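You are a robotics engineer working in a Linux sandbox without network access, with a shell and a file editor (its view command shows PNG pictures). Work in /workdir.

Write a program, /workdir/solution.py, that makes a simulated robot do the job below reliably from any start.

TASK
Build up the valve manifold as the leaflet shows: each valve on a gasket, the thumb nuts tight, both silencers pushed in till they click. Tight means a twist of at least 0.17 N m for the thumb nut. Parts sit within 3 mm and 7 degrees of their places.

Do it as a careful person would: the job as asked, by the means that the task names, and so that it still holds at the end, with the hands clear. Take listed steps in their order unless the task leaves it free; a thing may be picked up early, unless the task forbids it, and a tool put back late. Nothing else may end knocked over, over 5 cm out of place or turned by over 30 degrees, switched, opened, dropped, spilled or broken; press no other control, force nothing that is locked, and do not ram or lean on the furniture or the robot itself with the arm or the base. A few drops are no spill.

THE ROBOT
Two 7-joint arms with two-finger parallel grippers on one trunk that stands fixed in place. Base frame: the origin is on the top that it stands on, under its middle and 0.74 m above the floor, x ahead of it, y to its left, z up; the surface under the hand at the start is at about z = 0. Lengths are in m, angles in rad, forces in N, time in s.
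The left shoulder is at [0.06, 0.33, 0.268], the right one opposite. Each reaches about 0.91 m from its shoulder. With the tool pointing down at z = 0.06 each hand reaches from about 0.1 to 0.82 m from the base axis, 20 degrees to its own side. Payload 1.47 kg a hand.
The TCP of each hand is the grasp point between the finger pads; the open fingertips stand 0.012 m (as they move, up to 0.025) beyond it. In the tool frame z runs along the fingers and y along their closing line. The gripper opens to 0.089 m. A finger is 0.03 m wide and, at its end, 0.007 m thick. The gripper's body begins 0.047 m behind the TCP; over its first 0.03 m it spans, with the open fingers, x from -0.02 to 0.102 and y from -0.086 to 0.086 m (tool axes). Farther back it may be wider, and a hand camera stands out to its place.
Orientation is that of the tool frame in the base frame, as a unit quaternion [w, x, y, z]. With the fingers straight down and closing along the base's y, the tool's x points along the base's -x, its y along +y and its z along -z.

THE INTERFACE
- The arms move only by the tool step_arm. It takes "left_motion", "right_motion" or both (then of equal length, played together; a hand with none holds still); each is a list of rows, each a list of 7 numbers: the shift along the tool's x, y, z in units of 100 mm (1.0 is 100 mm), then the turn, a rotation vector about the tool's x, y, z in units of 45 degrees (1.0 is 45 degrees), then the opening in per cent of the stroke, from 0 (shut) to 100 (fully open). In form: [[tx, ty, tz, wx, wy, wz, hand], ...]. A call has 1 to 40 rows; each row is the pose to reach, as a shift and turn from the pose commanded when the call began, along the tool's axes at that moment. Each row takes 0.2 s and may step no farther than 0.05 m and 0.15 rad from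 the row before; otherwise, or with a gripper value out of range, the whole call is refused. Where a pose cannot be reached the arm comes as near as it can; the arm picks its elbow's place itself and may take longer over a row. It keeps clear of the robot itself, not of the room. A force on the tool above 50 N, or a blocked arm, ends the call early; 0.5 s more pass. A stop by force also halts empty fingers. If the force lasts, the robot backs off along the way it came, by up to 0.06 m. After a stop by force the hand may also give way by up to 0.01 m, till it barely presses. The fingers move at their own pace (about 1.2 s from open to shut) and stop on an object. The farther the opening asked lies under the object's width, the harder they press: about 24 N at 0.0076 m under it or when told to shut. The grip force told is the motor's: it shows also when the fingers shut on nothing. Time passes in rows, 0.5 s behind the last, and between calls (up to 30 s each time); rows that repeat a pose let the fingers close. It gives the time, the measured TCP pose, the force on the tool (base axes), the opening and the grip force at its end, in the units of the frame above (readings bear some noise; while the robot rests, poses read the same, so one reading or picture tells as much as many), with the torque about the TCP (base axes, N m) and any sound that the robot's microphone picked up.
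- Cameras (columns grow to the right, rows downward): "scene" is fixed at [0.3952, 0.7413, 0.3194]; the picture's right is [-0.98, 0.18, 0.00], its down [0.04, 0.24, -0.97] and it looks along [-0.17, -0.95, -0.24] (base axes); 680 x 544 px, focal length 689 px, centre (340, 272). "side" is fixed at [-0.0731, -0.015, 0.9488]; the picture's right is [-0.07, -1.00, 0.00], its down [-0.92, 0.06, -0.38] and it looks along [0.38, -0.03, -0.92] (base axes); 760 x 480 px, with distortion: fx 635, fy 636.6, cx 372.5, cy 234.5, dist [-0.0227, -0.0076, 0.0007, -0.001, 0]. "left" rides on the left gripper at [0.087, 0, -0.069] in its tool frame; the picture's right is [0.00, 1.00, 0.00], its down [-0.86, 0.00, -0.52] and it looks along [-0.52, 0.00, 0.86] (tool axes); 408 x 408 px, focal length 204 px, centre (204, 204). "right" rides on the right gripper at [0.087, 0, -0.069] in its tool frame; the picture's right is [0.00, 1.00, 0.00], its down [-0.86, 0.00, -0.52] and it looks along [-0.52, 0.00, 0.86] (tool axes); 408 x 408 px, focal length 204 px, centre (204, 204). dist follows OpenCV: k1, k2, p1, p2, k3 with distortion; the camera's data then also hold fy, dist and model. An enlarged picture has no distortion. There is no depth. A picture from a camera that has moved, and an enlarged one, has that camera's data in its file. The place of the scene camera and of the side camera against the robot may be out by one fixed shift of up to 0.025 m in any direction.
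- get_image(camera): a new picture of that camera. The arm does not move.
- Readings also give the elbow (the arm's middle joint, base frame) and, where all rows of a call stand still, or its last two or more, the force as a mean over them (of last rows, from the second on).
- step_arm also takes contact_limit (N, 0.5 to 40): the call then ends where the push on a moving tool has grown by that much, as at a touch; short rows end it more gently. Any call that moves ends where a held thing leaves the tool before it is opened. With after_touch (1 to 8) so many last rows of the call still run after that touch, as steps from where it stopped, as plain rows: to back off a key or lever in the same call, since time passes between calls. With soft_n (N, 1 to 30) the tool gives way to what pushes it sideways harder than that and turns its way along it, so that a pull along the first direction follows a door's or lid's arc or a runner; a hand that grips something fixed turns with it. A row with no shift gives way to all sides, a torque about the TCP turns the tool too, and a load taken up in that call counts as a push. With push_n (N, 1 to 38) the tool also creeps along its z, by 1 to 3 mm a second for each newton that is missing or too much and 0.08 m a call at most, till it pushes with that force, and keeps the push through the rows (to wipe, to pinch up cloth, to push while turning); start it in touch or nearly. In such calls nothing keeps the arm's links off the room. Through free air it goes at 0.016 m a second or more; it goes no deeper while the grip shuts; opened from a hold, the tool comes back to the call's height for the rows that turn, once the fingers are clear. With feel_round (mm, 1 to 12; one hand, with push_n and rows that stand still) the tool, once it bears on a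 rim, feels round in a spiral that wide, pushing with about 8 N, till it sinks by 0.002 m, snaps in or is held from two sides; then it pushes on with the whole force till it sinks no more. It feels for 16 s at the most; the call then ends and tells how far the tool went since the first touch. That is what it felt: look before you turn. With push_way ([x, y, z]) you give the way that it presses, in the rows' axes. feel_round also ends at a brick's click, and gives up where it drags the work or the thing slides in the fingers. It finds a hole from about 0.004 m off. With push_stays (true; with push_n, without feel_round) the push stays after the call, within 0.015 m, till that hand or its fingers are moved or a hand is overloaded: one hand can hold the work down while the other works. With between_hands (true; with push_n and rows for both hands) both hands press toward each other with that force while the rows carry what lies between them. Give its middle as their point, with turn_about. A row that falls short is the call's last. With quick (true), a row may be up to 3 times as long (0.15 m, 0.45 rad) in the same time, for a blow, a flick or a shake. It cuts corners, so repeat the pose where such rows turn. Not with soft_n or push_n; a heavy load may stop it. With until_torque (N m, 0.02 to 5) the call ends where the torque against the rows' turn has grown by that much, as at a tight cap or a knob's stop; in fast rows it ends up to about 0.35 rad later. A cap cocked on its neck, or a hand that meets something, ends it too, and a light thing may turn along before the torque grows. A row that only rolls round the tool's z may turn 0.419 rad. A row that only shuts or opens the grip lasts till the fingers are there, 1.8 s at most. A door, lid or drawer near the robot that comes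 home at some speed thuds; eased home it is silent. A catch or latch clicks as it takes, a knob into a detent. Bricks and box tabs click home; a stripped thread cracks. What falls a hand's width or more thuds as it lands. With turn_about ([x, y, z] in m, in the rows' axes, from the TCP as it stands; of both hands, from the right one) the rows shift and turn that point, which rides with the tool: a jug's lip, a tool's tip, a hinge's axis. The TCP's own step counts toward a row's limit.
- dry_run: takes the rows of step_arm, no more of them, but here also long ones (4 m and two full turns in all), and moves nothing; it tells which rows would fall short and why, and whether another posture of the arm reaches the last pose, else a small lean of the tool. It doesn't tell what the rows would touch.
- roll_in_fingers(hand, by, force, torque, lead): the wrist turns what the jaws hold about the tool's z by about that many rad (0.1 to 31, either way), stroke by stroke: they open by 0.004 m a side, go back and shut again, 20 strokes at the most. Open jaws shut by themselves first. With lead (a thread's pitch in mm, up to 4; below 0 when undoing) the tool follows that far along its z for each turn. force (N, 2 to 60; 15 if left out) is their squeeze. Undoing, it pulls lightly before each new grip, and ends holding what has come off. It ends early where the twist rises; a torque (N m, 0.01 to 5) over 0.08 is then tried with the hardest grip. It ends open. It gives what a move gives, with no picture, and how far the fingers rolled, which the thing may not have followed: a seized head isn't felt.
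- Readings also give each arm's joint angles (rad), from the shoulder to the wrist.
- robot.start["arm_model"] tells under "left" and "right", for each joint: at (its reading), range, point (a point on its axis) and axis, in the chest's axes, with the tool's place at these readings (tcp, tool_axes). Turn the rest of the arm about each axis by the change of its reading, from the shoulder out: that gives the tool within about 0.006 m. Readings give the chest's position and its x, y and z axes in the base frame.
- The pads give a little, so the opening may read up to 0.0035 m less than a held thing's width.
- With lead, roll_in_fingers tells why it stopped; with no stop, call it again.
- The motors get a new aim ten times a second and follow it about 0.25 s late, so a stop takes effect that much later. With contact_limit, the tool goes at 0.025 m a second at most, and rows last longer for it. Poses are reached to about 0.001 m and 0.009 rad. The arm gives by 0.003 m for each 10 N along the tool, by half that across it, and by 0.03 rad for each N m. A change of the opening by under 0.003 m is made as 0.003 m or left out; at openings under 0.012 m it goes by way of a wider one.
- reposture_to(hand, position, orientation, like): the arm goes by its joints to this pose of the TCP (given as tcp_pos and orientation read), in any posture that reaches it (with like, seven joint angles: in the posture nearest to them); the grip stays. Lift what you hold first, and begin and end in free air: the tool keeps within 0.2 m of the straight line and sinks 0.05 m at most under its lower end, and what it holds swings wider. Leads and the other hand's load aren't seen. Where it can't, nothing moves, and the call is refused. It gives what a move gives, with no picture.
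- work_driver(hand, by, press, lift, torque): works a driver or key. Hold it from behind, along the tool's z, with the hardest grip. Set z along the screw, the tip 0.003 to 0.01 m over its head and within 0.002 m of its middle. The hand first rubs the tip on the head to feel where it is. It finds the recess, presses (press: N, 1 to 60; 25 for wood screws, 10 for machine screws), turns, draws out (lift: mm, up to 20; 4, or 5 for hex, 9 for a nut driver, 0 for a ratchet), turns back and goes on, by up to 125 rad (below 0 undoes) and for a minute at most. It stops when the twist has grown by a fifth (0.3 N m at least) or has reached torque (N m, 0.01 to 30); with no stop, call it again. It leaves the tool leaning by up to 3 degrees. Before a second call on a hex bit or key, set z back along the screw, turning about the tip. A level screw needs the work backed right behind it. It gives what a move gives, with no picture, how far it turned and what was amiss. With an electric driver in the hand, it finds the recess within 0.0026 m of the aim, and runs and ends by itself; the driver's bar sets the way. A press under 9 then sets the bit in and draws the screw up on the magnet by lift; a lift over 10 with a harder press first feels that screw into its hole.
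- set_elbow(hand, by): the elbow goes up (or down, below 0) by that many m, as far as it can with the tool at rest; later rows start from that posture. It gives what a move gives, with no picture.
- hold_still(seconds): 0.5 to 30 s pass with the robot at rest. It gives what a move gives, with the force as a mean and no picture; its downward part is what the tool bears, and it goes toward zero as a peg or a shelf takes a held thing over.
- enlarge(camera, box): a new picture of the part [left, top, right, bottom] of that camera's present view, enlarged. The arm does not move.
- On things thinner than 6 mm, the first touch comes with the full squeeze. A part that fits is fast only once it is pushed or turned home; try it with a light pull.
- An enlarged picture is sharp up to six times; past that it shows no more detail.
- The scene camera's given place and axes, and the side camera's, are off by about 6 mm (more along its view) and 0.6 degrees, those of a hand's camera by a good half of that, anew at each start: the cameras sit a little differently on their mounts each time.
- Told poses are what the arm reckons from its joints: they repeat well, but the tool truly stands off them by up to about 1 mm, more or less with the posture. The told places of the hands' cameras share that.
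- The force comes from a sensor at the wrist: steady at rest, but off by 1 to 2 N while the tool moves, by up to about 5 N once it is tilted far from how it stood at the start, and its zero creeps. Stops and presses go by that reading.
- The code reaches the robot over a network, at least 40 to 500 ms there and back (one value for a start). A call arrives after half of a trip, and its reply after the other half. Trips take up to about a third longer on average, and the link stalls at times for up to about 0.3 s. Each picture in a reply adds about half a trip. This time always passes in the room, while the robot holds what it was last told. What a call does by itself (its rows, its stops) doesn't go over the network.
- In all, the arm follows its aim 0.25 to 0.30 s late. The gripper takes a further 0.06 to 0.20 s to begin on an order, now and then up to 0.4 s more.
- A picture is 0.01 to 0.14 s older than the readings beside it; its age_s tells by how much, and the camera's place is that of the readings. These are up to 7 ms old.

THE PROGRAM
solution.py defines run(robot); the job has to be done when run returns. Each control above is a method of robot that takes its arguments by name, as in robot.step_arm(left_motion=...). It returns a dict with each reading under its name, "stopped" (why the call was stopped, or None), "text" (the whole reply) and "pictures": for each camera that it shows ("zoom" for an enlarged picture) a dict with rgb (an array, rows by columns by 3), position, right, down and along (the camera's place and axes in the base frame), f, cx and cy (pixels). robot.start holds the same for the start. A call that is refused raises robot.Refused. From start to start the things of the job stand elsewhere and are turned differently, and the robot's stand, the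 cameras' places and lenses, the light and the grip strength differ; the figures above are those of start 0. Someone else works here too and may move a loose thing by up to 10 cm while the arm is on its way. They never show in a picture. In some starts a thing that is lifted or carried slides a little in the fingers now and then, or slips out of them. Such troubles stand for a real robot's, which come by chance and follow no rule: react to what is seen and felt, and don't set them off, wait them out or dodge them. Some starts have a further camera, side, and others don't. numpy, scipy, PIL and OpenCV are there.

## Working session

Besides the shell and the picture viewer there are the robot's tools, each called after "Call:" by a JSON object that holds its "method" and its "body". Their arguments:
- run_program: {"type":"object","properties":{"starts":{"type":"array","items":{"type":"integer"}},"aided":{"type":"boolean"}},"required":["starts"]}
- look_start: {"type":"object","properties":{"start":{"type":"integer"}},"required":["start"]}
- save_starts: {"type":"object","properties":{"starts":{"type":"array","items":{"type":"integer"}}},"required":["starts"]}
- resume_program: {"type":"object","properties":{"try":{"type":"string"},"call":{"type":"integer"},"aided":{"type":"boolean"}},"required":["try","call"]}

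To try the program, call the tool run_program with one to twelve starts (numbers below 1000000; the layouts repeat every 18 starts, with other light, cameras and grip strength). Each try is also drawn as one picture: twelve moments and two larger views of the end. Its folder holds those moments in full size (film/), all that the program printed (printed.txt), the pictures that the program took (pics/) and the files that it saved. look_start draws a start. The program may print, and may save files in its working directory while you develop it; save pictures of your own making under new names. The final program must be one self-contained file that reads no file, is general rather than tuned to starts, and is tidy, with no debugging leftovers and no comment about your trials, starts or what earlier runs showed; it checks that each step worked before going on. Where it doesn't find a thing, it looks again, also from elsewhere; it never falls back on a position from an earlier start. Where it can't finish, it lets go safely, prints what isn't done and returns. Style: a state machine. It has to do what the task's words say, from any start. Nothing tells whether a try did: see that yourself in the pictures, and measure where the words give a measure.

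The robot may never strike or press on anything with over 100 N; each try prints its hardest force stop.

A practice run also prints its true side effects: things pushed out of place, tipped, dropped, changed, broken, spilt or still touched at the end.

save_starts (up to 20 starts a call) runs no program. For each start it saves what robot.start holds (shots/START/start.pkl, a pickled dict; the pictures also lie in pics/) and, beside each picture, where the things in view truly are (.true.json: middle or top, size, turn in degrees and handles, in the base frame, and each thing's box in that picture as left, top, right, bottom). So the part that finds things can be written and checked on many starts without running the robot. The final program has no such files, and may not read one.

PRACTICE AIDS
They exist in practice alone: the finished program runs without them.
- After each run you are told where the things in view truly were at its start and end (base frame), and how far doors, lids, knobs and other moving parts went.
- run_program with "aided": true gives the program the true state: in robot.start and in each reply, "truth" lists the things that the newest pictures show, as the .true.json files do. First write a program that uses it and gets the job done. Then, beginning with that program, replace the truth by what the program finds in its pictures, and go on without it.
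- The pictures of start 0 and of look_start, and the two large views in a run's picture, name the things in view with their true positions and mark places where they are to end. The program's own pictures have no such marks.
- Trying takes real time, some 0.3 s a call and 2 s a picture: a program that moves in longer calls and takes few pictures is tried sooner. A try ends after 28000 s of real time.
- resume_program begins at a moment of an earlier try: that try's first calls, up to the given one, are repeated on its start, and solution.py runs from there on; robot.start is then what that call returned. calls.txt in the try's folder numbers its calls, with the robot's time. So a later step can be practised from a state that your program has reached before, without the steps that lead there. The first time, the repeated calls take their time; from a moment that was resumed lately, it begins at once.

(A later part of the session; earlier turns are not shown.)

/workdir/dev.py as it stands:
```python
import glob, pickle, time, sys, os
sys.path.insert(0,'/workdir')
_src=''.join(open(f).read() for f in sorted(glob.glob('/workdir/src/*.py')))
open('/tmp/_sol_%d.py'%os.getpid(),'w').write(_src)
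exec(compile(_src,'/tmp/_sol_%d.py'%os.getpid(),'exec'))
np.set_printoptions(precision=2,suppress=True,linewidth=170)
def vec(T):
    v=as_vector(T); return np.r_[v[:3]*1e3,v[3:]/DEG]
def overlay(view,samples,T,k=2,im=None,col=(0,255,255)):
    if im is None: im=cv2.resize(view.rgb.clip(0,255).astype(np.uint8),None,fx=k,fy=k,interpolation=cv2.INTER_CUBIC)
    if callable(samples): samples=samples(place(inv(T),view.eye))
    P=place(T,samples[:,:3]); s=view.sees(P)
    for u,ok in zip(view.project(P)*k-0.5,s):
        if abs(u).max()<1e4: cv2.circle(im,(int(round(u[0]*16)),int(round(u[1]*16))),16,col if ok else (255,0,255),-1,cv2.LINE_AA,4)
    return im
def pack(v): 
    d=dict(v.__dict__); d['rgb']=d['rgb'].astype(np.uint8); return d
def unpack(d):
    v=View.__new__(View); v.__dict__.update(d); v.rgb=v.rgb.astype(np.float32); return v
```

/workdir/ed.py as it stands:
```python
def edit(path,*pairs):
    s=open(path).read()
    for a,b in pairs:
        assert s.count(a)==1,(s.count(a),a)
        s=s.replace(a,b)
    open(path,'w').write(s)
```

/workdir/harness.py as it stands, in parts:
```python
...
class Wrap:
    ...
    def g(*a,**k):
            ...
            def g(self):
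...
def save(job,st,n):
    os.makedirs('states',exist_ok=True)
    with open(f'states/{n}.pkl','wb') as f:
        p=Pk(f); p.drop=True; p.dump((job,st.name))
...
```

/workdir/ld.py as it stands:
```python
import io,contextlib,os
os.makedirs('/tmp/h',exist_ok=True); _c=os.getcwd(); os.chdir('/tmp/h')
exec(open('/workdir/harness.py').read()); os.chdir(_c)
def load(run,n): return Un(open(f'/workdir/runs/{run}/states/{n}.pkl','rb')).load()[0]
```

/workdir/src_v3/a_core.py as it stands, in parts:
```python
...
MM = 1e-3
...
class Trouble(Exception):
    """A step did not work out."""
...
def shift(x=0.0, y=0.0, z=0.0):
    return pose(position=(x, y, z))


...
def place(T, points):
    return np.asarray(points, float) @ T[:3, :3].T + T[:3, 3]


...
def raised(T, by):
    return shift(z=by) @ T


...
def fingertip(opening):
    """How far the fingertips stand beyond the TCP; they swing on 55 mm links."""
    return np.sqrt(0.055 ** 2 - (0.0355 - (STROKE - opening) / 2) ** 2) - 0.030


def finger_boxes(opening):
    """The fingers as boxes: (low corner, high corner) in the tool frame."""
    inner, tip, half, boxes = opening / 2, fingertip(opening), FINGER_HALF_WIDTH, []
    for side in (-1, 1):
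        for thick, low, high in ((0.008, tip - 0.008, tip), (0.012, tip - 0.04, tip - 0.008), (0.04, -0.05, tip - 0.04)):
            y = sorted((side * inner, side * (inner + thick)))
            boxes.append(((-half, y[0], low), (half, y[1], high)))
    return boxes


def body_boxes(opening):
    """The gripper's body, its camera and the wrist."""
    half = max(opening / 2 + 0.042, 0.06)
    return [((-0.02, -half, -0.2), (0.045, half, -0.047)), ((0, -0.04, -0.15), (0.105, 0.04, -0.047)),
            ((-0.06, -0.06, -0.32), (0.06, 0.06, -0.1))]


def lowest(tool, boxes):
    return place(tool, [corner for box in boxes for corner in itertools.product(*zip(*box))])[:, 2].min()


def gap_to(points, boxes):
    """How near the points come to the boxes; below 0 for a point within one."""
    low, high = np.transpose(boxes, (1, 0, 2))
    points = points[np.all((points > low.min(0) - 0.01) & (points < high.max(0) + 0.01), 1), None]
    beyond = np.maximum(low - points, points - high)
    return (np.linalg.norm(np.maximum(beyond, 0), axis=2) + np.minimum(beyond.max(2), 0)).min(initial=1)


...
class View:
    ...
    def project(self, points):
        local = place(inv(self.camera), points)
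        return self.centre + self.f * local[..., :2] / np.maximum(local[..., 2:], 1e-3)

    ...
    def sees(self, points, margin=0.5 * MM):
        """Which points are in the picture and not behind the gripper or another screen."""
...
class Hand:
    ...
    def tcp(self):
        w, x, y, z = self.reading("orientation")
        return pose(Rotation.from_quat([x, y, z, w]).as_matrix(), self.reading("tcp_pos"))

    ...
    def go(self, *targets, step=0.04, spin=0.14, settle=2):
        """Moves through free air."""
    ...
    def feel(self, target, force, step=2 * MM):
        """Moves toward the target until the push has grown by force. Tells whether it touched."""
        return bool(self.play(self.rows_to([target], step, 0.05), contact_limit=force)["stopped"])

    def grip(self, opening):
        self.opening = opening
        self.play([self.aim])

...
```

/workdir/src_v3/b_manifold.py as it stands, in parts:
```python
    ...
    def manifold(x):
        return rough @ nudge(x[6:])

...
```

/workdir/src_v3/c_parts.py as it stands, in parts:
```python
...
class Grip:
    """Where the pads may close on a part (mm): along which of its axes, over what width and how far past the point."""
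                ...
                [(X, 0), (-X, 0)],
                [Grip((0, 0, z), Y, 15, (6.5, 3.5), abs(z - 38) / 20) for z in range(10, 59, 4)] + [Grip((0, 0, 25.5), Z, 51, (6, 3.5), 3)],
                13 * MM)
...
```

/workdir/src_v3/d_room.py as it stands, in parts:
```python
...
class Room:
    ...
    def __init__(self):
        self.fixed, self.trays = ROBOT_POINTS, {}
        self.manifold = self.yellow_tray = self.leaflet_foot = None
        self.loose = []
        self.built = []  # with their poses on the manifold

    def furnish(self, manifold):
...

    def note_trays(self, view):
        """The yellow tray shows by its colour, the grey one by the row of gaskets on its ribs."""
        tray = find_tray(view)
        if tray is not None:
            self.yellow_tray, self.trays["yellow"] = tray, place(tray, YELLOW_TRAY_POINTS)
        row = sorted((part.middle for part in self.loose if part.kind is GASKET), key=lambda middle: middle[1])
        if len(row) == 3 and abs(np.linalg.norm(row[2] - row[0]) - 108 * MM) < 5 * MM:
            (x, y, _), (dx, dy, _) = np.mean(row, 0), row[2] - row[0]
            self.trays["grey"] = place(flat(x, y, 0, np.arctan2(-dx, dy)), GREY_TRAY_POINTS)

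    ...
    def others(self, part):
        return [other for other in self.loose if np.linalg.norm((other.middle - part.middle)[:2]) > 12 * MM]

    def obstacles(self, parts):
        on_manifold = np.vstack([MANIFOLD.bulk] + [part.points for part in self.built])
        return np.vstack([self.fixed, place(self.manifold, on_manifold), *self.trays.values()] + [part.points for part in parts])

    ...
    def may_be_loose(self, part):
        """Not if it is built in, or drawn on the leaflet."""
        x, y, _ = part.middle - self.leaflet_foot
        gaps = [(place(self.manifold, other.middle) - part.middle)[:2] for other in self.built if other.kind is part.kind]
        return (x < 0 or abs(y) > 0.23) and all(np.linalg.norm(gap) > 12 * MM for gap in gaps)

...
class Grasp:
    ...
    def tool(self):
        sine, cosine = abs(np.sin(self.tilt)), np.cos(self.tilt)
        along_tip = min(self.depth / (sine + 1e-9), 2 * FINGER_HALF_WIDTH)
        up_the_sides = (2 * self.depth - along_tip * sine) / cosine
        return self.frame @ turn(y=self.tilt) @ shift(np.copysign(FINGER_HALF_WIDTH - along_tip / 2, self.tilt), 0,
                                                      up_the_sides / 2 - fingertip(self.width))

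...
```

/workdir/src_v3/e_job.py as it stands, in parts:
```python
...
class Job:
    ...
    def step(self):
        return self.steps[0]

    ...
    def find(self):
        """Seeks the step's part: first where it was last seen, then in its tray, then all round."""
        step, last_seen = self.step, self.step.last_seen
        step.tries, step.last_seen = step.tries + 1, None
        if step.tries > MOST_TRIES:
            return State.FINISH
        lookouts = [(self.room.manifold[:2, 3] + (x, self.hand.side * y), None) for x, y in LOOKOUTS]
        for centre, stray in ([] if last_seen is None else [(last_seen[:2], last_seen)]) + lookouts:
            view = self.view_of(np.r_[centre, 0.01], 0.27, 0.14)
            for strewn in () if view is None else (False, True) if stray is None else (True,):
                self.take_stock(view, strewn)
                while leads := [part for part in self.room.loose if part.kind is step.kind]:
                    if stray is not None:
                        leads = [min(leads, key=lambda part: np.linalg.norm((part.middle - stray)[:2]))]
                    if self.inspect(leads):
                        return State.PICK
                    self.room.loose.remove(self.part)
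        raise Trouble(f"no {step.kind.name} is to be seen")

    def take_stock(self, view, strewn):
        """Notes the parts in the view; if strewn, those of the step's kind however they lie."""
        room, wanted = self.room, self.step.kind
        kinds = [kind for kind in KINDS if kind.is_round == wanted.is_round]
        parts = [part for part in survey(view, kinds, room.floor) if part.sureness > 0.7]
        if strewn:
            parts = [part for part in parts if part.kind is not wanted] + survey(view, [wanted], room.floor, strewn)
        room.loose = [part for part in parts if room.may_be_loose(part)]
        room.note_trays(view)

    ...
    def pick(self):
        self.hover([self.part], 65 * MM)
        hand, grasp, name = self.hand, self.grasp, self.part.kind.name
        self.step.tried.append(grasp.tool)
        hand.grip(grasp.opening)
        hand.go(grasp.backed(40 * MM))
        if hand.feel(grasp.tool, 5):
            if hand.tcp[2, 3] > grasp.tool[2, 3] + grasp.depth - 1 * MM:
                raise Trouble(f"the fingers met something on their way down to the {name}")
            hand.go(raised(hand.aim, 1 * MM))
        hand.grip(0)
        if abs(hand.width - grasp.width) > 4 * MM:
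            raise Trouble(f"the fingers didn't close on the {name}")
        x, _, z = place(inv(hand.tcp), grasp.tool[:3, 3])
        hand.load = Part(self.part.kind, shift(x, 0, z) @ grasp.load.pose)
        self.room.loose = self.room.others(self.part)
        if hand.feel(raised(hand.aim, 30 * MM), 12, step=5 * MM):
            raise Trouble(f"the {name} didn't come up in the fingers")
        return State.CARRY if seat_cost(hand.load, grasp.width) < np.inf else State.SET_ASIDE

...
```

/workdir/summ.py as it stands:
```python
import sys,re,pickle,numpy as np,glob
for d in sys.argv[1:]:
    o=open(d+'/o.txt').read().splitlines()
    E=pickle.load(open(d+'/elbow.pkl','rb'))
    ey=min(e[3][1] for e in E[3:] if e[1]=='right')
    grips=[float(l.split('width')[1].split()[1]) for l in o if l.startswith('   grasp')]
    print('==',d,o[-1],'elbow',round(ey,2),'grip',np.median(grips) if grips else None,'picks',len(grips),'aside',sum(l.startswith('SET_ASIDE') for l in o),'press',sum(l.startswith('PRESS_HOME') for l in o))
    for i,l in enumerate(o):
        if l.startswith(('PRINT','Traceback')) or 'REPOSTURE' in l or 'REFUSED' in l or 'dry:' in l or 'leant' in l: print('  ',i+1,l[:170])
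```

```bash
cd /workdir && python summ.py runs/027_start3[789] runs/027_start44; sed -n 345,362p runs/027_start37/o.txt | cut -c1-230; sed -n 196,222p runs/027_start38/o.txt | cut -c1-230
```

```text
== runs/027_start37 END 1273.7 999.9330353736877 elbow -0.42 grip 27.8 picks 16 aside 4 press 2
   29 PRINT PICK: the fingers didn't close on the gasket
   116    #314 REPOSTURE [ 1.13  0.45  0.    1.75  0.01  0.95 -2.01] [1.096, 0.435, 0.037, 1.766, -0.017, 0.937, -1.944] [0.3044, -0.1854, 0.1261] stopped (left hand): the held 
   117 PRINT CARRY: the left hand was stopped: stopped (left hand): the held thing left the tool; the commanded pose is now the measured one
   354 PRINT PICK: the fingers didn't close on the silencer
   386 PRINT The manifold is built.
== runs/027_start38 END 1108.1 928.9180057048798 elbow -0.39 grip 27.95 picks 12 aside 1 press 2
   207 PRINT PICK: the fingers didn't close on the thumb nut
   262    REFUSED reposture_to it found no way there; nothing moved
   263    REFUSED reposture_to it found no way there; nothing moved
   315 PRINT The manifold is built.
== runs/027_start39 END 1231.6 1079.4643120765686 elbow -0.44 grip 28.0 picks 13 aside 2 press 2
   293    REFUSED reposture_to it found no way there; nothing moved
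   307    REFUSED reposture_to it found no way there; nothing moved
   327 PRINT The manifold is built.
== runs/027_start44 END 1413.1 1180.22815823555 elbow -0.45 grip 27.8 picks 11 aside 0 press 2
   216    REFUSED reposture_to it found no way there; nothing moved
   299 PRINT The manifold is built.
SET_ASIDE #837 1140s cpu 77 silencer in the right exhaust
   #842 1149s {'contact_limit': 5} 10 | row 10: TOUCH | [ 308.5 -395.9   32.1] F [0.3, -0.4, 1.3] T [0.04, 0.11, 0.01] w 0.0157 28.1 q7 -1.3
   yaw -120 tilt 0 [-0.24 -0.45 -0.02  2.98 -0.02  0.61 -1.3 ]
FIND #844 1151s cpu 79 silencer in the right exhaust
   stock v108 strewn=True 7.8s [('sil', [297, -416, 13], 1.0), ('sil', [289, -280, 34], 0.76), ('sil', [326, -266, 26], 0.71), ('sil', [342, -274, 29], 0.7)] ['grey', 'yellow']
   truth ('silencer', [0.295, -0.421, 0.013], 151.0, 90)
   fit inspect v109 share 0.87 moved [-3.7   0.6  -0.07  0.06 -0.59 -0.  ] at [ 282.12 -442.32   16.73] up [-1. -0.  0.]
PICK #854 1173s cpu 87 silencer in the right exhaust
   #861 1184s {'contact_limit': 5} 20 | None | [ 315.5 -383.8   37.7] F [0.9, 0.8, -0.2] T [-0.07, 0.01, -0.09] w 0.0244 0.1 q7 2.878
PRINT PICK: the fingers didn't close on the silencer
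RECOVER #862 1186s cpu 88 silencer in the right exhaust
CHECK #865 1189s cpu 88 silencer in the right exhaust
   fit check v111 share 0.00 moved [-0.06 -0.03 11.31 -0.08  0.02  0.  ] at [ 302.95 -243.9    30.26] up [-0. -0.  1.]
FIND #871 1198s cpu 89 silencer in the right exhaust
   stock v112 strewn=False 2.2s [('sil', [294, -415, 14], 0.93)] ['grey', 'yellow']
   truth ('silencer', [0.291, -0.42, 0.013], 151.0, 90)
   fit inspect v113 share 0.73 moved [ 3.6   0.81 -1.16  1.38  0.43  0.  ] at [ 278.21 -441.9    10.63] up [-1.   -0.   -0.01]
PICK #881 1214s cpu 92 silencer in the right exhaust
   #511 686s {'until_torque': 0.175} 8 | row 2: TORQUE | [303.6  60.   97.1] F [-0.2, -1.0, 0.3] T [-0.06, -0.02, -0.14] w 0.0241 28.0 q7 -2.403
CHECK #513 689s cpu 27 thumb nut on station 2
   truth ('solenoid valve', [0.314, 0.06, 0.05], -90.0, 0) ('thumb nut', [0.303, 0.06, 0.072], -85.0, 0)
   fit check v68 share 0.82 moved [-0.14  0.    0.06  0.22 -0.21  0.  ] at [302.9   60.37  65.27] up [0. 0. 1.]
NEXT_STEP #519 693s cpu 28 thumb nut on station 3
FIND #519 693s cpu 28 thumb nut on station 3
   stock v69 strewn=False 2.4s [('sil', [322, -210, 13], 0.99), ('sil', [354, -153, 13], 0.98), ('thu', [253, -195, 16], 0.87), ('sil', [280, -71, 13], 0.7)] ['grey', 'yellow']
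   truth ('thumb nut', [0.254, -0.195, 0.013], 162.0, 0)
   fit inspect v70 share 0.73 moved [ 0.94  0.56  1.47 -0.43  0.06 -0.  ] at [ 254.38 -194.51    7.52] up [-0.   -0.01  1.  ]
PICK #529 706s cpu 31 thumb nut on station 3
   #536 718s {'contact_limit': 5} 21 | None | [ 259.  -194.2   40. ] F [0.3, 0.2, 0.5] T [-0.03, 0.04, 0.01] w 0.0339 0.0 q7 0.312
PRINT PICK: the fingers didn't close on the thumb nut
RECOVER #537 720s cpu 32 thumb nut on station 3
CHECK #540 723s cpu 32 thumb nut on station 3
   truth ('solenoid valve', [0.314, 0.01, 0.05], -90.0, 0)
   fit check v72 share 0.24 moved [ 0.   -0.    3.67 -0.02 -0.01  0.  ] at [303.06  10.37  68.86] up [-0.  0.  1.]
FIND #546 729s cpu 32 thumb nut on station 3
   stock v73 strewn=False 2.5s [('sil', [322, -210, 12], 0.99), ('sil', [354, -153, 12], 0.98), ('thu', [311, -160, 16], 0.94)] ['grey', 'yellow']
   truth ('thumb nut', [0.312, -0.16, 0.013], 118.0, 0)
   fit inspect v74 share 0.88 moved [ 0.03  0.23 -0.35  0.16 -0.14  0.  ] at [ 311.44 -159.53    6.03] up [0. 0. 1.]
PICK #556 743s cpu 35 thumb nut on station 3
   #563 754s {'contact_limit': 5} 20 | None | [ 311.8 -159.5   35.9] F [0.1, -0.1, 0.0] T [0.02, 0.01, 0.0] w 0.0339 0.1 q7 0.649
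   #565 757s {'contact_limit': 12} 6 | None | [ 311.8 -159.7   66.7] F [0.4, -0.1, -0.5] T [0.02, 0.06, -0.01] w 0.0241 28.0 q7 0.649
   grasp [ 311.43 -159.58   17.53] (0, 0, 11.5) depth 6.5 yaw 177 roll 0 tilt 0 gap 0.005 width 0.0241 28.0 held [  -0.46    0.     29.97   -0.   -179.94   -0.  ]
CARRY #565 757s cpu 36 thumb nut on station 3
   truth ('thumb nut', [0.312, -0.159, 0.044], 118.0, 0)
   fit follow_load v75 share 0.80 moved [ 0.34 -0.24  0.63  0.38 -0.8   0.  ] at [ 311.14 -159.3    37.35] up [0.01 0.   1.  ]
```

```bash
cd /workdir && cat > t1.py <<'E'
from ld import *
job=load('027_start37',126); h=job.hand
obs=job.room.obstacles(job.room.loose)
seat=h.manifold@shift(0,50*MM,0); tool=seat@inv(h.load.pose)
local=place(inv(tool),obs); op=0.035
print(seat[2,3], [gap_to(local[obs[:,2]>seat[2,3]+1.5*MM],[b]) for b in finger_boxes(op)],[gap_to(local,[b]) for b in body_boxes(op)], lowest(tool,body_boxes(op)))
for b in finger_boxes(op)+body_boxes(op):
    ins=np.all((local>b[0])&(local<b[1]),1); print(b,obs[ins][:3]*1e3,ins.sum())
E
python t1.py; grep -n "yaw" runs/027_start3[89]/o.txt runs/027_start44/o.txt | grep -v grasp | cut -c1-100 | head -60
```

```text
0.034248277023266084 [np.float64(1.0), np.float64(1.0), np.float64(1.0), np.float64(1.0), np.float64(1.0), np.float64(-0.004671531316122718)] [np.float64(1.0), np.float64(1.0), np.float64(1.0)] 0.10285291572352537
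((-0.015, -0.025500000000000002, np.float64(0.016331367551351034)), (0.015, -0.0175, np.float64(0.024331367551351034))) [[289.73 -71.72  34.23]
 [289.73 -65.77  34.23]
 [295.26 -71.73  34.24]] 12
((-0.015, -0.029500000000000002, np.float64(-0.015668632448648967)), (0.015, -0.0175, np.float64(0.016331367551351034))) [] 0
((-0.015, -0.0575, -0.05), (0.015, -0.0175, np.float64(-0.015668632448648967))) [] 0
((-0.015, 0.0175, np.float64(0.016331367551351034)), (0.015, 0.025500000000000002, np.float64(0.024331367551351034))) [[ 289.68 -113.38   34.26]
 [ 295.22 -113.39   34.26]
 [ 300.76 -113.39   34.26]] 6
((-0.015, 0.0175, np.float64(-0.015668632448648967)), (0.015, 0.029500000000000002, np.float64(0.016331367551351034))) [] 0
((-0.015, 0.0175, -0.05), (0.015, 0.0575, np.float64(-0.015668632448648967))) [[ 300.49 -143.14   76.29]
 [ 300.5  -137.14   76.28]
 [ 306.49 -143.15   76.29]] 4
((-0.02, -0.06, -0.2), (0.045, 0.06, -0.047)) [] 0
((0, -0.04, -0.15), (0.105, 0.04, -0.047)) [] 0
((-0.06, -0.06, -0.32), (0.06, 0.06, -0.1)) [] 0
runs/027_start38/o.txt:18:   yaw 180 tilt -12 [ 0.64 -0.16  0.02  2.57  0.17  0.9   0.54]
runs/027_start38/o.txt:38:   yaw 180 tilt -12 [ 0.71 -0.07  0.05  2.46  0.2   0.9   0.62]
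runs/027_start38/o.txt:58:   yaw -180 tilt -12 [0.79 0.04 0.06 2.34 0.21 0.9  0.71]
runs/027_start38/o.txt:78:   yaw -180 tilt 0 [ 0.7  -0.3   0.04  2.7   0.01  0.75  0.74]
runs/027_start38/o.txt:98:   yaw -180 tilt 0 [ 0.8  -0.18  0.04  2.58  0.01  0.74  0.84]
runs/027_start38/o.txt:118:   yaw -180 tilt 0 [ 0.87 -0.05  0.06  2.45 -0.01  0.74  0.94]
runs/027_start38/o.txt:138:   yaw -120 tilt 1 [ 1.03  0.24  0.04  2.09 -0.01  0.8   0.02]
runs/027_start38/o.txt:175:   yaw -120 tilt 0 [ 0.93  0.12  0.09  2.24 -0.01  0.77 -0.02]
runs/027_start38/o.txt:223:   yaw -130 tilt 1 [ 0.82 -0.    0.13  2.41  0.    0.72  0.07]
runs/027_start38/o.txt:264:   yaw 150 tilt -48 [0.74 0.62 0.04 1.72 0.83 1.22 0.84]
runs/027_start38/o.txt:288:   yaw 100 tilt -1 [ 0.44 -0.37  0.04  2.91  0.06  0.59  1.83]
runs/027_start38/o.txt:300:   yaw 140 tilt -48 [ 0.43  0.21 -0.01  2.32  0.79  1.21  0.59]
runs/027_start39/o.txt:18:   yaw 180 tilt -24 [ 0.73 -0.04  0.04  2.44  0.34  1.07  0.55]
runs/027_start39/o.txt:40:   yaw -180 tilt -24 [0.77 0.08 0.09 2.31 0.35 1.07 0.64]
runs/027_start39/o.txt:60:   yaw -180 tilt -25 [0.88 0.19 0.04 2.16 0.38 1.09 0.69]
runs/027_start39/o.txt:82:   yaw 180 tilt 0 [ 0.91 -0.28  0.04  2.67  0.02  0.75  0.93]
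runs/027_start39/o.txt:104:   yaw -180 tilt -12 [ 0.9  -0.06  0.03  2.43  0.22  0.91  0.79]
runs/027_start39/o.txt:126:   yaw -180 tilt -12 [0.88 0.07 0.12 2.27 0.21 0.93 0.86]
runs/027_start39/o.txt:148:   yaw -120 tilt -24 [1.07 0.35 0.03 1.89 0.01 1.32 0.06]
runs/027_start39/o.txt:185:   yaw -120 tilt -12 [ 0.94  0.07  0.11  2.27 -0.01  1.01  0.01]
runs/027_start39/o.txt:222:   yaw -120 tilt -23 [ 0.9   0.09  0.1   2.25 -0.03  1.22 -0.04]
runs/027_start39/o.txt:258:   yaw -40 tilt -23 [ 0.53 -0.59  0.52  3.06 -0.21  0.67 -1.31]
runs/027_start39/o.txt:270:   yaw -100 tilt -37 [ 1.22  0.83  0.01  1.24 -0.11  1.72 -0.15]
runs/027_start39/o.txt:295:   yaw 60 tilt 24 [ 0.48 -0.43  0.02  2.92 -0.24  1.02  2.75]
runs/027_start39/o.txt:308:   yaw 130 tilt -44 [ 0.33 -0.07  0.02  2.68  0.86  1.05  0.57]
runs/027_start44/o.txt:18:   yaw -180 tilt -12 [ 0.89 -0.04  0.06  2.44  0.22  0.88  0.8 ]
runs/027_start44/o.txt:38:   yaw 180 tilt -24 [0.83 0.18 0.1  2.17 0.36 1.07 0.71]
runs/027_start44/o.txt:58:   yaw 180 tilt -24 [0.95 0.3  0.04 2.01 0.36 1.1  0.78]
runs/027_start44/o.txt:78:   yaw 180 tilt -1 [ 0.98 -0.13  0.04  2.53  0.02  0.75  1.  ]
runs/027_start44/o.txt:100:   yaw 180 tilt -12 [0.87 0.07 0.13 2.27 0.21 0.92 0.86]
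runs/027_start44/o.txt:122:   yaw -180 tilt 0 [1.12 0.13 0.02 2.23 0.   0.78 1.14]
runs/027_start44/o.txt:142:   yaw -120 tilt 26 [ 1.03 -0.27  0.03  2.89 -0.    0.07  0.02]
runs/027_start44/o.txt:179:   yaw -120 tilt -23 [ 0.87  0.07  0.13  2.26 -0.03  1.2  -0.02]
runs/027_start44/o.txt:217:   yaw -50 tilt 23 [ 0.68 -0.36 -0.02  2.77  0.55  0.81 -2.01]
runs/027_start44/o.txt:256:   yaw -120 tilt -11 [ 1.09  0.24  0.03  2.1  -0.01  1.    0.08]
runs/027_start44/o.txt:283:   yaw 180 tilt -35 [0.5  0.05 0.   2.43 0.29 1.22 0.33]
```

```bash
cd /workdir && cat > t1.py <<'E'
from ld import *
for run,n in (('027_start37',854),('027_start37',881)):
  job=load(run,n); g=job.grasp
  print(g.grip.point,g.tilt/DEG,g.depth,g.gap,vec(g.tool),vec(job.part.pose),job.part.middle)
E
python t1.py; grep -h "grasp" runs/027_start*/o.txt | grep -v "(0, 0, 1.5)" | grep -v "0, 18)" | cut -c30-170; grep -n "^[A-Z]" runs/027_start44/o.txt | awk '{print $1,$3}' | tr '\n' ' '
```

```text
(0, 0, 42) 45.0 0.006500000000000001 0.005 [ 306.76 -399.86   34.4    69.81 -119.53   28.92] [ 282.12 -442.32   16.73  -47.09   80.73   47.13] [ 0.3  -0.42  0.02]
(0, 0, 38) 55.0 0.006500000000000001 0.005 [ 302.78 -399.89   34.33   64.94 -111.06   33.8 ] [ 278.21 -441.9    10.63  -46.37   81.55   46.01] [ 0.29 -0.42  0.01]
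6.93] (0, 0, 11.5) depth 6.5 yaw 152 roll 0 tilt -12 gap 0.005 width 0.0241 28.2 held [   2.36    0.     33.   -179.03    0.     18.65]
7.94] (0, 0, 11.5) depth 6.5 yaw 160 roll 0 tilt -12 gap 0.005 width 0.0244 28.0 held [   1.86    0.     32.69    0.   -168.29    0.  ]
7.15] (0, 0, 11.5) depth 6.5 yaw 172 roll 0 tilt -12 gap 0.005 width 0.0241 27.7 held [   2.46    0.     33.06   -0.   -168.6     0.  ]
5.21] (0, 0, 38) depth 6.5 yaw 158 roll 0 tilt 0 gap 0.005 width 0.0159 28.4 held [  -0.18    0.     57.09 -180.     -0.     -0.34]
3.46] (0, 0, 54) depth 6.5 yaw -147 roll 0 tilt 0 gap 0.0025 width 0.0157 27.7 held [-53.64  -0.    18.64  -0.    90.    -0.  ]
0.34] (0, 0, 38) depth 6.5 yaw 59 roll 0 tilt 55 gap 0.005 width 0.0157 28.3 held [  10.76    0.     50.87 -171.46   -0.     54.79]
8.47] (0, 0, 11.5) depth 6.5 yaw -121 roll 0 tilt 0 gap 0.005 width 0.0241 28.0 held [ -0.39   0.    30.23  -0.   179.5    0.  ]
8.59] (0, 0, 11.5) depth 6.5 yaw -123 roll 0 tilt 0 gap 0.005 width 0.0241 27.5 held [  -0.34    0.     30.01 -180.      0.      0.16]
7.53] (0, 0, 11.5) depth 6.5 yaw 177 roll 0 tilt 0 gap 0.005 width 0.0241 28.0 held [  -0.46    0.     29.97   -0.   -179.94   -0.  ]
4.66] (0, 0, 42) depth 6.5 yaw 102 roll 0 tilt 45 gap 0.0035 width 0.0157 28.1 held [  19.3     0.     50.02 -166.04   -0.     69.5 ]
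4.4 ] (0, 0, 50) depth 6.5 yaw -166 roll 0 tilt 0 gap 0.005 width 0.0157 27.3 held [  49.8     0.     17.5   126.13    0.   -128.42]
2.96] (0, 0, 46) depth 6.5 yaw 100 roll 0 tilt 45 gap 0.005 width 0.0157 27.9 held [ 22.6   -0.    52.8  165.71   0.   -70.3 ]
8.32] (0, 0, 11.5) depth 6.5 yaw -158 roll 0 tilt -24 gap 0.005 width 0.0244 27.8 held [ 11.61   0.    32.36 176.14  -0.   -37.08]
7.14] (0, 0, 11.5) depth 6.5 yaw 150 roll 0 tilt -12 gap 0.005 width 0.0244 28.8 held [   2.54   -0.     32.75 -179.03    0.     18.64]
8.19] (0, 0, 11.5) depth 6.5 yaw -166 roll 0 tilt -24 gap 0.005 width 0.024 27.9 held [ 11.7   -0.    31.92 176.07   0.   -37.42]
3.88] (0, 0, 30) depth 6.5 yaw -82 roll 0 tilt -24 gap 0.005 width 0.0156 27.8 held [  34.76   -0.      9.64   98.85    0.   -150.43]
3.37] (0, 0, 38) depth 6.5 yaw -40 roll 0 tilt 55 gap 0.005 width 0.0156 28.2 held [  10.91    0.     49.86 -171.41    0.     54.95]
4.  ] (0, 0, 10) depth 6.5 yaw -70 roll 0 tilt 24 gap 0.005 width 0.0156 27.6 held [  2.13   0.    25.98 150.78  -0.   -98.32]
1.33] (0, 0, 38) depth 6.5 yaw 60 roll 0 tilt 45 gap 0.005 width 0.0156 28.5 held [ 15.96   0.    47.66 166.33   0.   -68.8 ]
7.98] (0, 0, 11.5) depth 6.5 yaw -77 roll 0 tilt 24 gap 0.005 width 0.0244 27.9 held [-11.79   0.    32.1    0.   155.88   0.  ]
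8.27] (0, 0, 11.5) depth 6.5 yaw 168 roll 0 tilt -24 gap 0.005 width 0.0244 27.8 held [  11.67   -0.     32.38   -0.   -156.      0.  ]
7.33] (0, 0, 11.5) depth 6.5 yaw 65 roll 0 tilt 24 gap 0.005 width 0.0241 27.3 held [-11.15   0.    32.67 176.11   0.    37.24]
6.04] (0, 0, 38) depth 6.5 yaw -179 roll 0 tilt -12 gap 0.005 width 0.0159 28.0 held [   6.96   -0.     58.9    -0.   -168.34    0.  ]
6.35] (0, 0, 38) depth 3.5 yaw 60 roll 0 tilt 55 gap 0.005 width 0.0157 27.4 held [   8.97   -0.     52.9  -171.7    -0.     54.01]
1:GET_READY 0s 2:CALIBRATE 12s 5:READ_LEAFLET 121s 6:NEXT_STEP 128s 7:FIND 128s 11:PICK 144s 15:CARRY 163s 19:LOWER 169s 23:CHECK 180s 26:NEXT_STEP 188s 27:FIND 188s 31:PICK 206s 35:CARRY 225s 39:LOWER 233s 43:CHECK 244s 46:NEXT_STEP 252s 47:FIND 252s 51:PICK 269s 55:CARRY 287s 59:LOWER 294s 63:CHECK 305s 66:NEXT_STEP 312s 67:FIND 312s 71:PICK 329s 75:CARRY 348s 79:LOWER 355s 85:CHECK 370s 88:NEXT_STEP 379s 89:FIND 379s 93:PICK 395s 97:CARRY 414s 101:LOWER 421s 107:CHECK 436s 110:NEXT_STEP 444s 111:FIND 444s 115:PICK 461s 119:CARRY 479s 123:LOWER 487s 127:CHECK 498s 130:NEXT_STEP 506s 131:FIND 514s 135:PICK 544s 139:CARRY 568s 143:LOWER 577s 147:CHECK 584s 150:SCREW_DOWN 592s 160:TIGHTEN 702s 164:CHECK 728s 167:NEXT_STEP 734s 168:FIND 734s 172:PICK 765s 176:CARRY 790s 180:LOWER 798s 184:CHECK 806s 187:SCREW_DOWN 813s 197:TIGHTEN 927s 201:CHECK 954s 204:NEXT_STEP 960s 205:FIND 960s 209:PICK 985s 213:CARRY 1015s 218:LOWER 1030s 224:CHECK 1044s 227:SCREW_DOWN 1050s 237:TIGHTEN 1164s 241:CHECK 1191s 244:NEXT_STEP 1197s 245:FIND 1197s 249:PICK 1221s 253:CARRY 1245s 257:LOWER 1253s 263:CHECK 1281s 266:PRESS_HOME 1289s 268:CHECK 1306s 271:NEXT_STEP 1313s 272:FIND 1313s 276:PICK 1335s 280:CARRY 1354s 284:LOWER 1363s 288:CHECK 1371s 292:PRESS_HOME 1378s 294:CHECK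 1394s 297:NEXT_STEP 1401s 298:FINISH 1401s 299:PRINT manifold 300:END 1180.22815823555 
```

```bash
cd /workdir && ls runs/027_start37/ runs/027_start37/film | head -40; cat > t1.py <<'E'
from dev import *
from PIL import Image
L=pickle.load(open('runs/027_start37/log.pkl','rb'))
def boxes(opening):
    inner, tip, half, out = opening / 2, fingertip(opening), FINGER_HALF_WIDTH, []
    for side in (-1, 1):
        for thick, low, high in ((0.008, tip - 0.008, tip), (0.012, tip - 0.038, tip - 0.008),(0.022,tip-0.05,tip-0.038), (0.036, -0.05, tip - 0.05)):
            y = sorted((side * inner, side * (inner + thick)))
            out.append(((-half, y[0], low), (half, y[1], high)))
    return out
ims=[]
for i,op in ((35,0.0261),(53,0.0641)):
    v=unpack(L[i]['view']); k=800/v.rgb.shape[1]
    im=cv2.resize((255*(v.rgb/255)**0.5).clip(0,255).astype(np.uint8),None,fx=k,fy=k,interpolation=cv2.INTER_CUBIC)
    for lo,hi in boxes(op):
        c=np.array([(hi[0],lo[1],lo[2]),(hi[0],hi[1],lo[2]),(hi[0],hi[1],hi[2]),(hi[0],lo[1],hi[2])])
        cv2.polylines(im,[(v.project(place(v.tool,c))*k).astype(np.int32)],True,(0,255,255),1)
    ims.append(im[:800,:800])
Image.fromarray(np.hstack(ims)).save('v/fit.png')
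E
python t1.py
```

```text
runs/027_start37/:
calls.txt
elbow.pkl
film
film.png
log.pkl
o.txt
pics
printed.txt
solution.py
states

runs/027_start37/film:
00_0s.png
01_51s.png
02_85s.png
03_138s.png
04_198s.png
05_310s.png
06_432s.png
07_636s.png
08_745s.png
09_919s.png
10_1075s.png
11_1274s.png
```

View /workdir/v/fit.png

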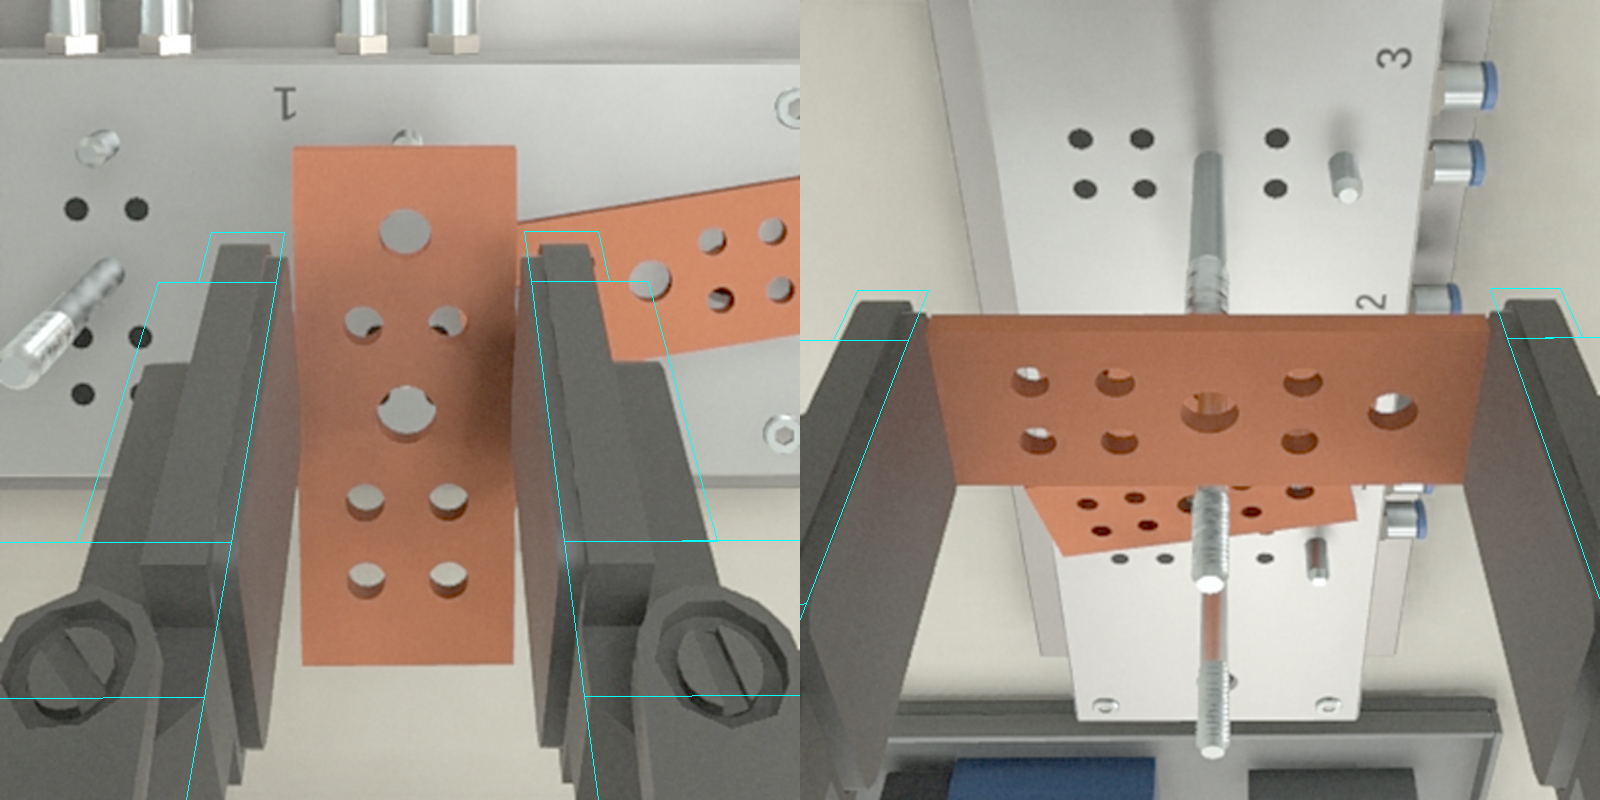

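```bash
cd /workdir && cat > e1.py <<'E'
from ed import edit
edit('src/a_core.py',
("""        for thick, low, high in ((0.008, tip - 0.008, tip), (0.012, tip - 0.04, tip - 0.008), (0.04, -0.05, tip - 0.04)):
""","""        for thick, low, high in ((0.008, tip - 0.008, tip), (0.012, tip - 0.04, tip - 0.008),
                                 (0.022, tip - 0.05, tip - 0.04), (0.038, -0.05, tip - 0.05)):
"""))
edit('src/c_parts.py',
("[Grip((0, 0, z), Y, 15, (6.5, 3.5), abs(z - 38) / 20) for z in range(10, 59, 4)]","[Grip((0, 0, z), Y, 15, (6.5, 3.5), ((z - 35) / 12) ** 2) for z in range(14, 51, 4)]"))
edit('src/d_room.py',
("""        self.built = []  # with their poses on the manifold
""","""        self.built = []  # with their poses on the manifold
"""),
("""    def note_trays(self, view):""","""    def note_parts(self, view, parts):
        \"\"\"The parts found in the view replace those that were known there.\"\"\"
        self.loose = [part for part in self.loose if not view.sees(part.points).all()]
        for part in reversed(parts):
            if self.may_be_loose(part):
                self.loose = [part] + self.others(part)

    def note_trays(self, view):"""))
edit('src/e_job.py',
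("""        room.loose = [part for part in parts if room.may_be_loose(part)]
""","""        room.note_parts(view, parts)
"""),
("""                        leads = [min(leads, key=lambda part: np.linalg.norm((part.middle - stray)[:2]))]
""","""                        leads = [min(leads, key=lambda part: np.linalg.norm((part.middle - stray)[:2]) - 0.3 * part.sureness)]
"""),
("""        if hand.feel(grasp.tool, 5):
            if hand.tcp[2, 3] > grasp.tool[2, 3] + grasp.depth - 1 * MM:
                raise Trouble(f"the fingers met something on their way down to the {name}")
            hand.go(raised(hand.aim, 1 * MM))
""","""        if hand.feel(grasp.tool, 5) and hand.tcp[2, 3] > grasp.tool[2, 3] + grasp.depth - 1 * MM:
            raise Trouble(f"the fingers met something on their way down to the {name}")
"""),
("""        self.step.tried.append(grasp.tool)
""","""        self.step.tried.append(grasp.tool)
        self.step.last_seen = self.part.middle
"""),
)
E
python e1.py; grep -h "fit check" runs/027_start*/o.txt | awk '{print $5}' | sort -n | tr '\n' ' '; echo; grep -h "fit follow_load" runs/027_start*/o.txt | awk '{print $5}' | sort -n | tr '\n' ' '; echo; grep -h "fit inspect\|fit study" runs/027_start*/o.txt | awk '{print $5}' | sort -n | tr '\n' ' '; echo;  grep -h "fit follow_man" runs/027_start*/o.txt
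```

```text
0.00 0.00 0.00 0.24 0.69 0.74 0.75 0.76 0.77 0.78 0.78 0.78 0.79 0.80 0.80 0.80 0.81 0.81 0.82 0.82 0.82 0.82 0.82 0.82 0.82 0.83 0.83 0.83 0.84 0.84 0.84 0.84 0.84 0.84 0.85 0.86 0.87 0.88 0.88 0.89 0.89 0.90 0.90 0.90 0.90 0.91 0.91 0.92 0.92 0.92 0.92 0.92 0.93 0.93 0.93 0.93 0.94 0.95 0.95 0.95 0.95 0.96 0.96 0.96 0.96 0.96 0.96 0.97 
0.70 0.71 0.71 0.73 0.74 0.76 0.76 0.78 0.79 0.79 0.80 0.80 0.80 0.81 0.81 0.81 0.82 0.82 0.83 0.83 0.83 0.84 0.84 0.84 0.84 0.84 0.85 0.85 0.85 0.86 0.86 0.87 0.87 0.87 0.87 0.87 0.87 0.88 0.88 0.88 0.88 0.88 0.88 0.89 0.89 0.89 0.89 0.89 0.89 0.90 0.90 0.91 0.91 0.91 0.91 0.91 0.92 0.92 0.92 0.92 0.92 0.92 0.93 0.93 0.93 0.94 0.96 0.96 0.96 0.96 0.97 0.97 0.97 0.97 0.97 0.97 0.98 0.98 0.98 0.98 0.99 0.99 0.99 0.99 0.99 0.99 1.00 1.00 1.00 1.00 1.00 1.00 
0.66 0.66 0.69 0.73 0.73 0.74 0.74 0.75 0.77 0.78 0.80 0.81 0.81 0.82 0.84 0.85 0.85 0.85 0.85 0.86 0.86 0.86 0.86 0.86 0.86 0.87 0.87 0.87 0.88 0.88 0.88 0.88 0.89 0.89 0.89 0.89 0.89 0.90 0.90 0.90 0.91 0.91 0.92 0.92 0.94 0.94 0.95 0.96 0.96 0.97 0.97 0.98 0.99 1.00 1.00 
   fit follow_manifold v116 share 0.47 moved [-0.06 -0.28 -0.    0.    0.   -0.29] at [ 303.18 -140.14   33.33] up [-0. -0.  1.]
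   fit follow_manifold v118 share 0.46 moved [-0.   -0.7  -0.    0.    0.   -0.27] at [ 303.24 -140.56   33.33] up [-0. -0.  1.]
   fit follow_manifold v93 share 0.47 moved [ 0.2  -0.61  0.    0.    0.   -0.23] at [253.66   8.74  34.23] up [ 0. -0.  1.]
   fit follow_manifold v95 share 0.50 moved [ 0.39 -0.37 -0.    0.    0.   -0.22] at [253.84   8.99  34.23] up [ 0. -0.  1.]
   fit follow_manifold v89 share 0.57 moved [-0.33 -0.96  0.   -0.    0.   -0.02] at [252.83 -40.49  34.03] up [ 0. -0.  1.]
```

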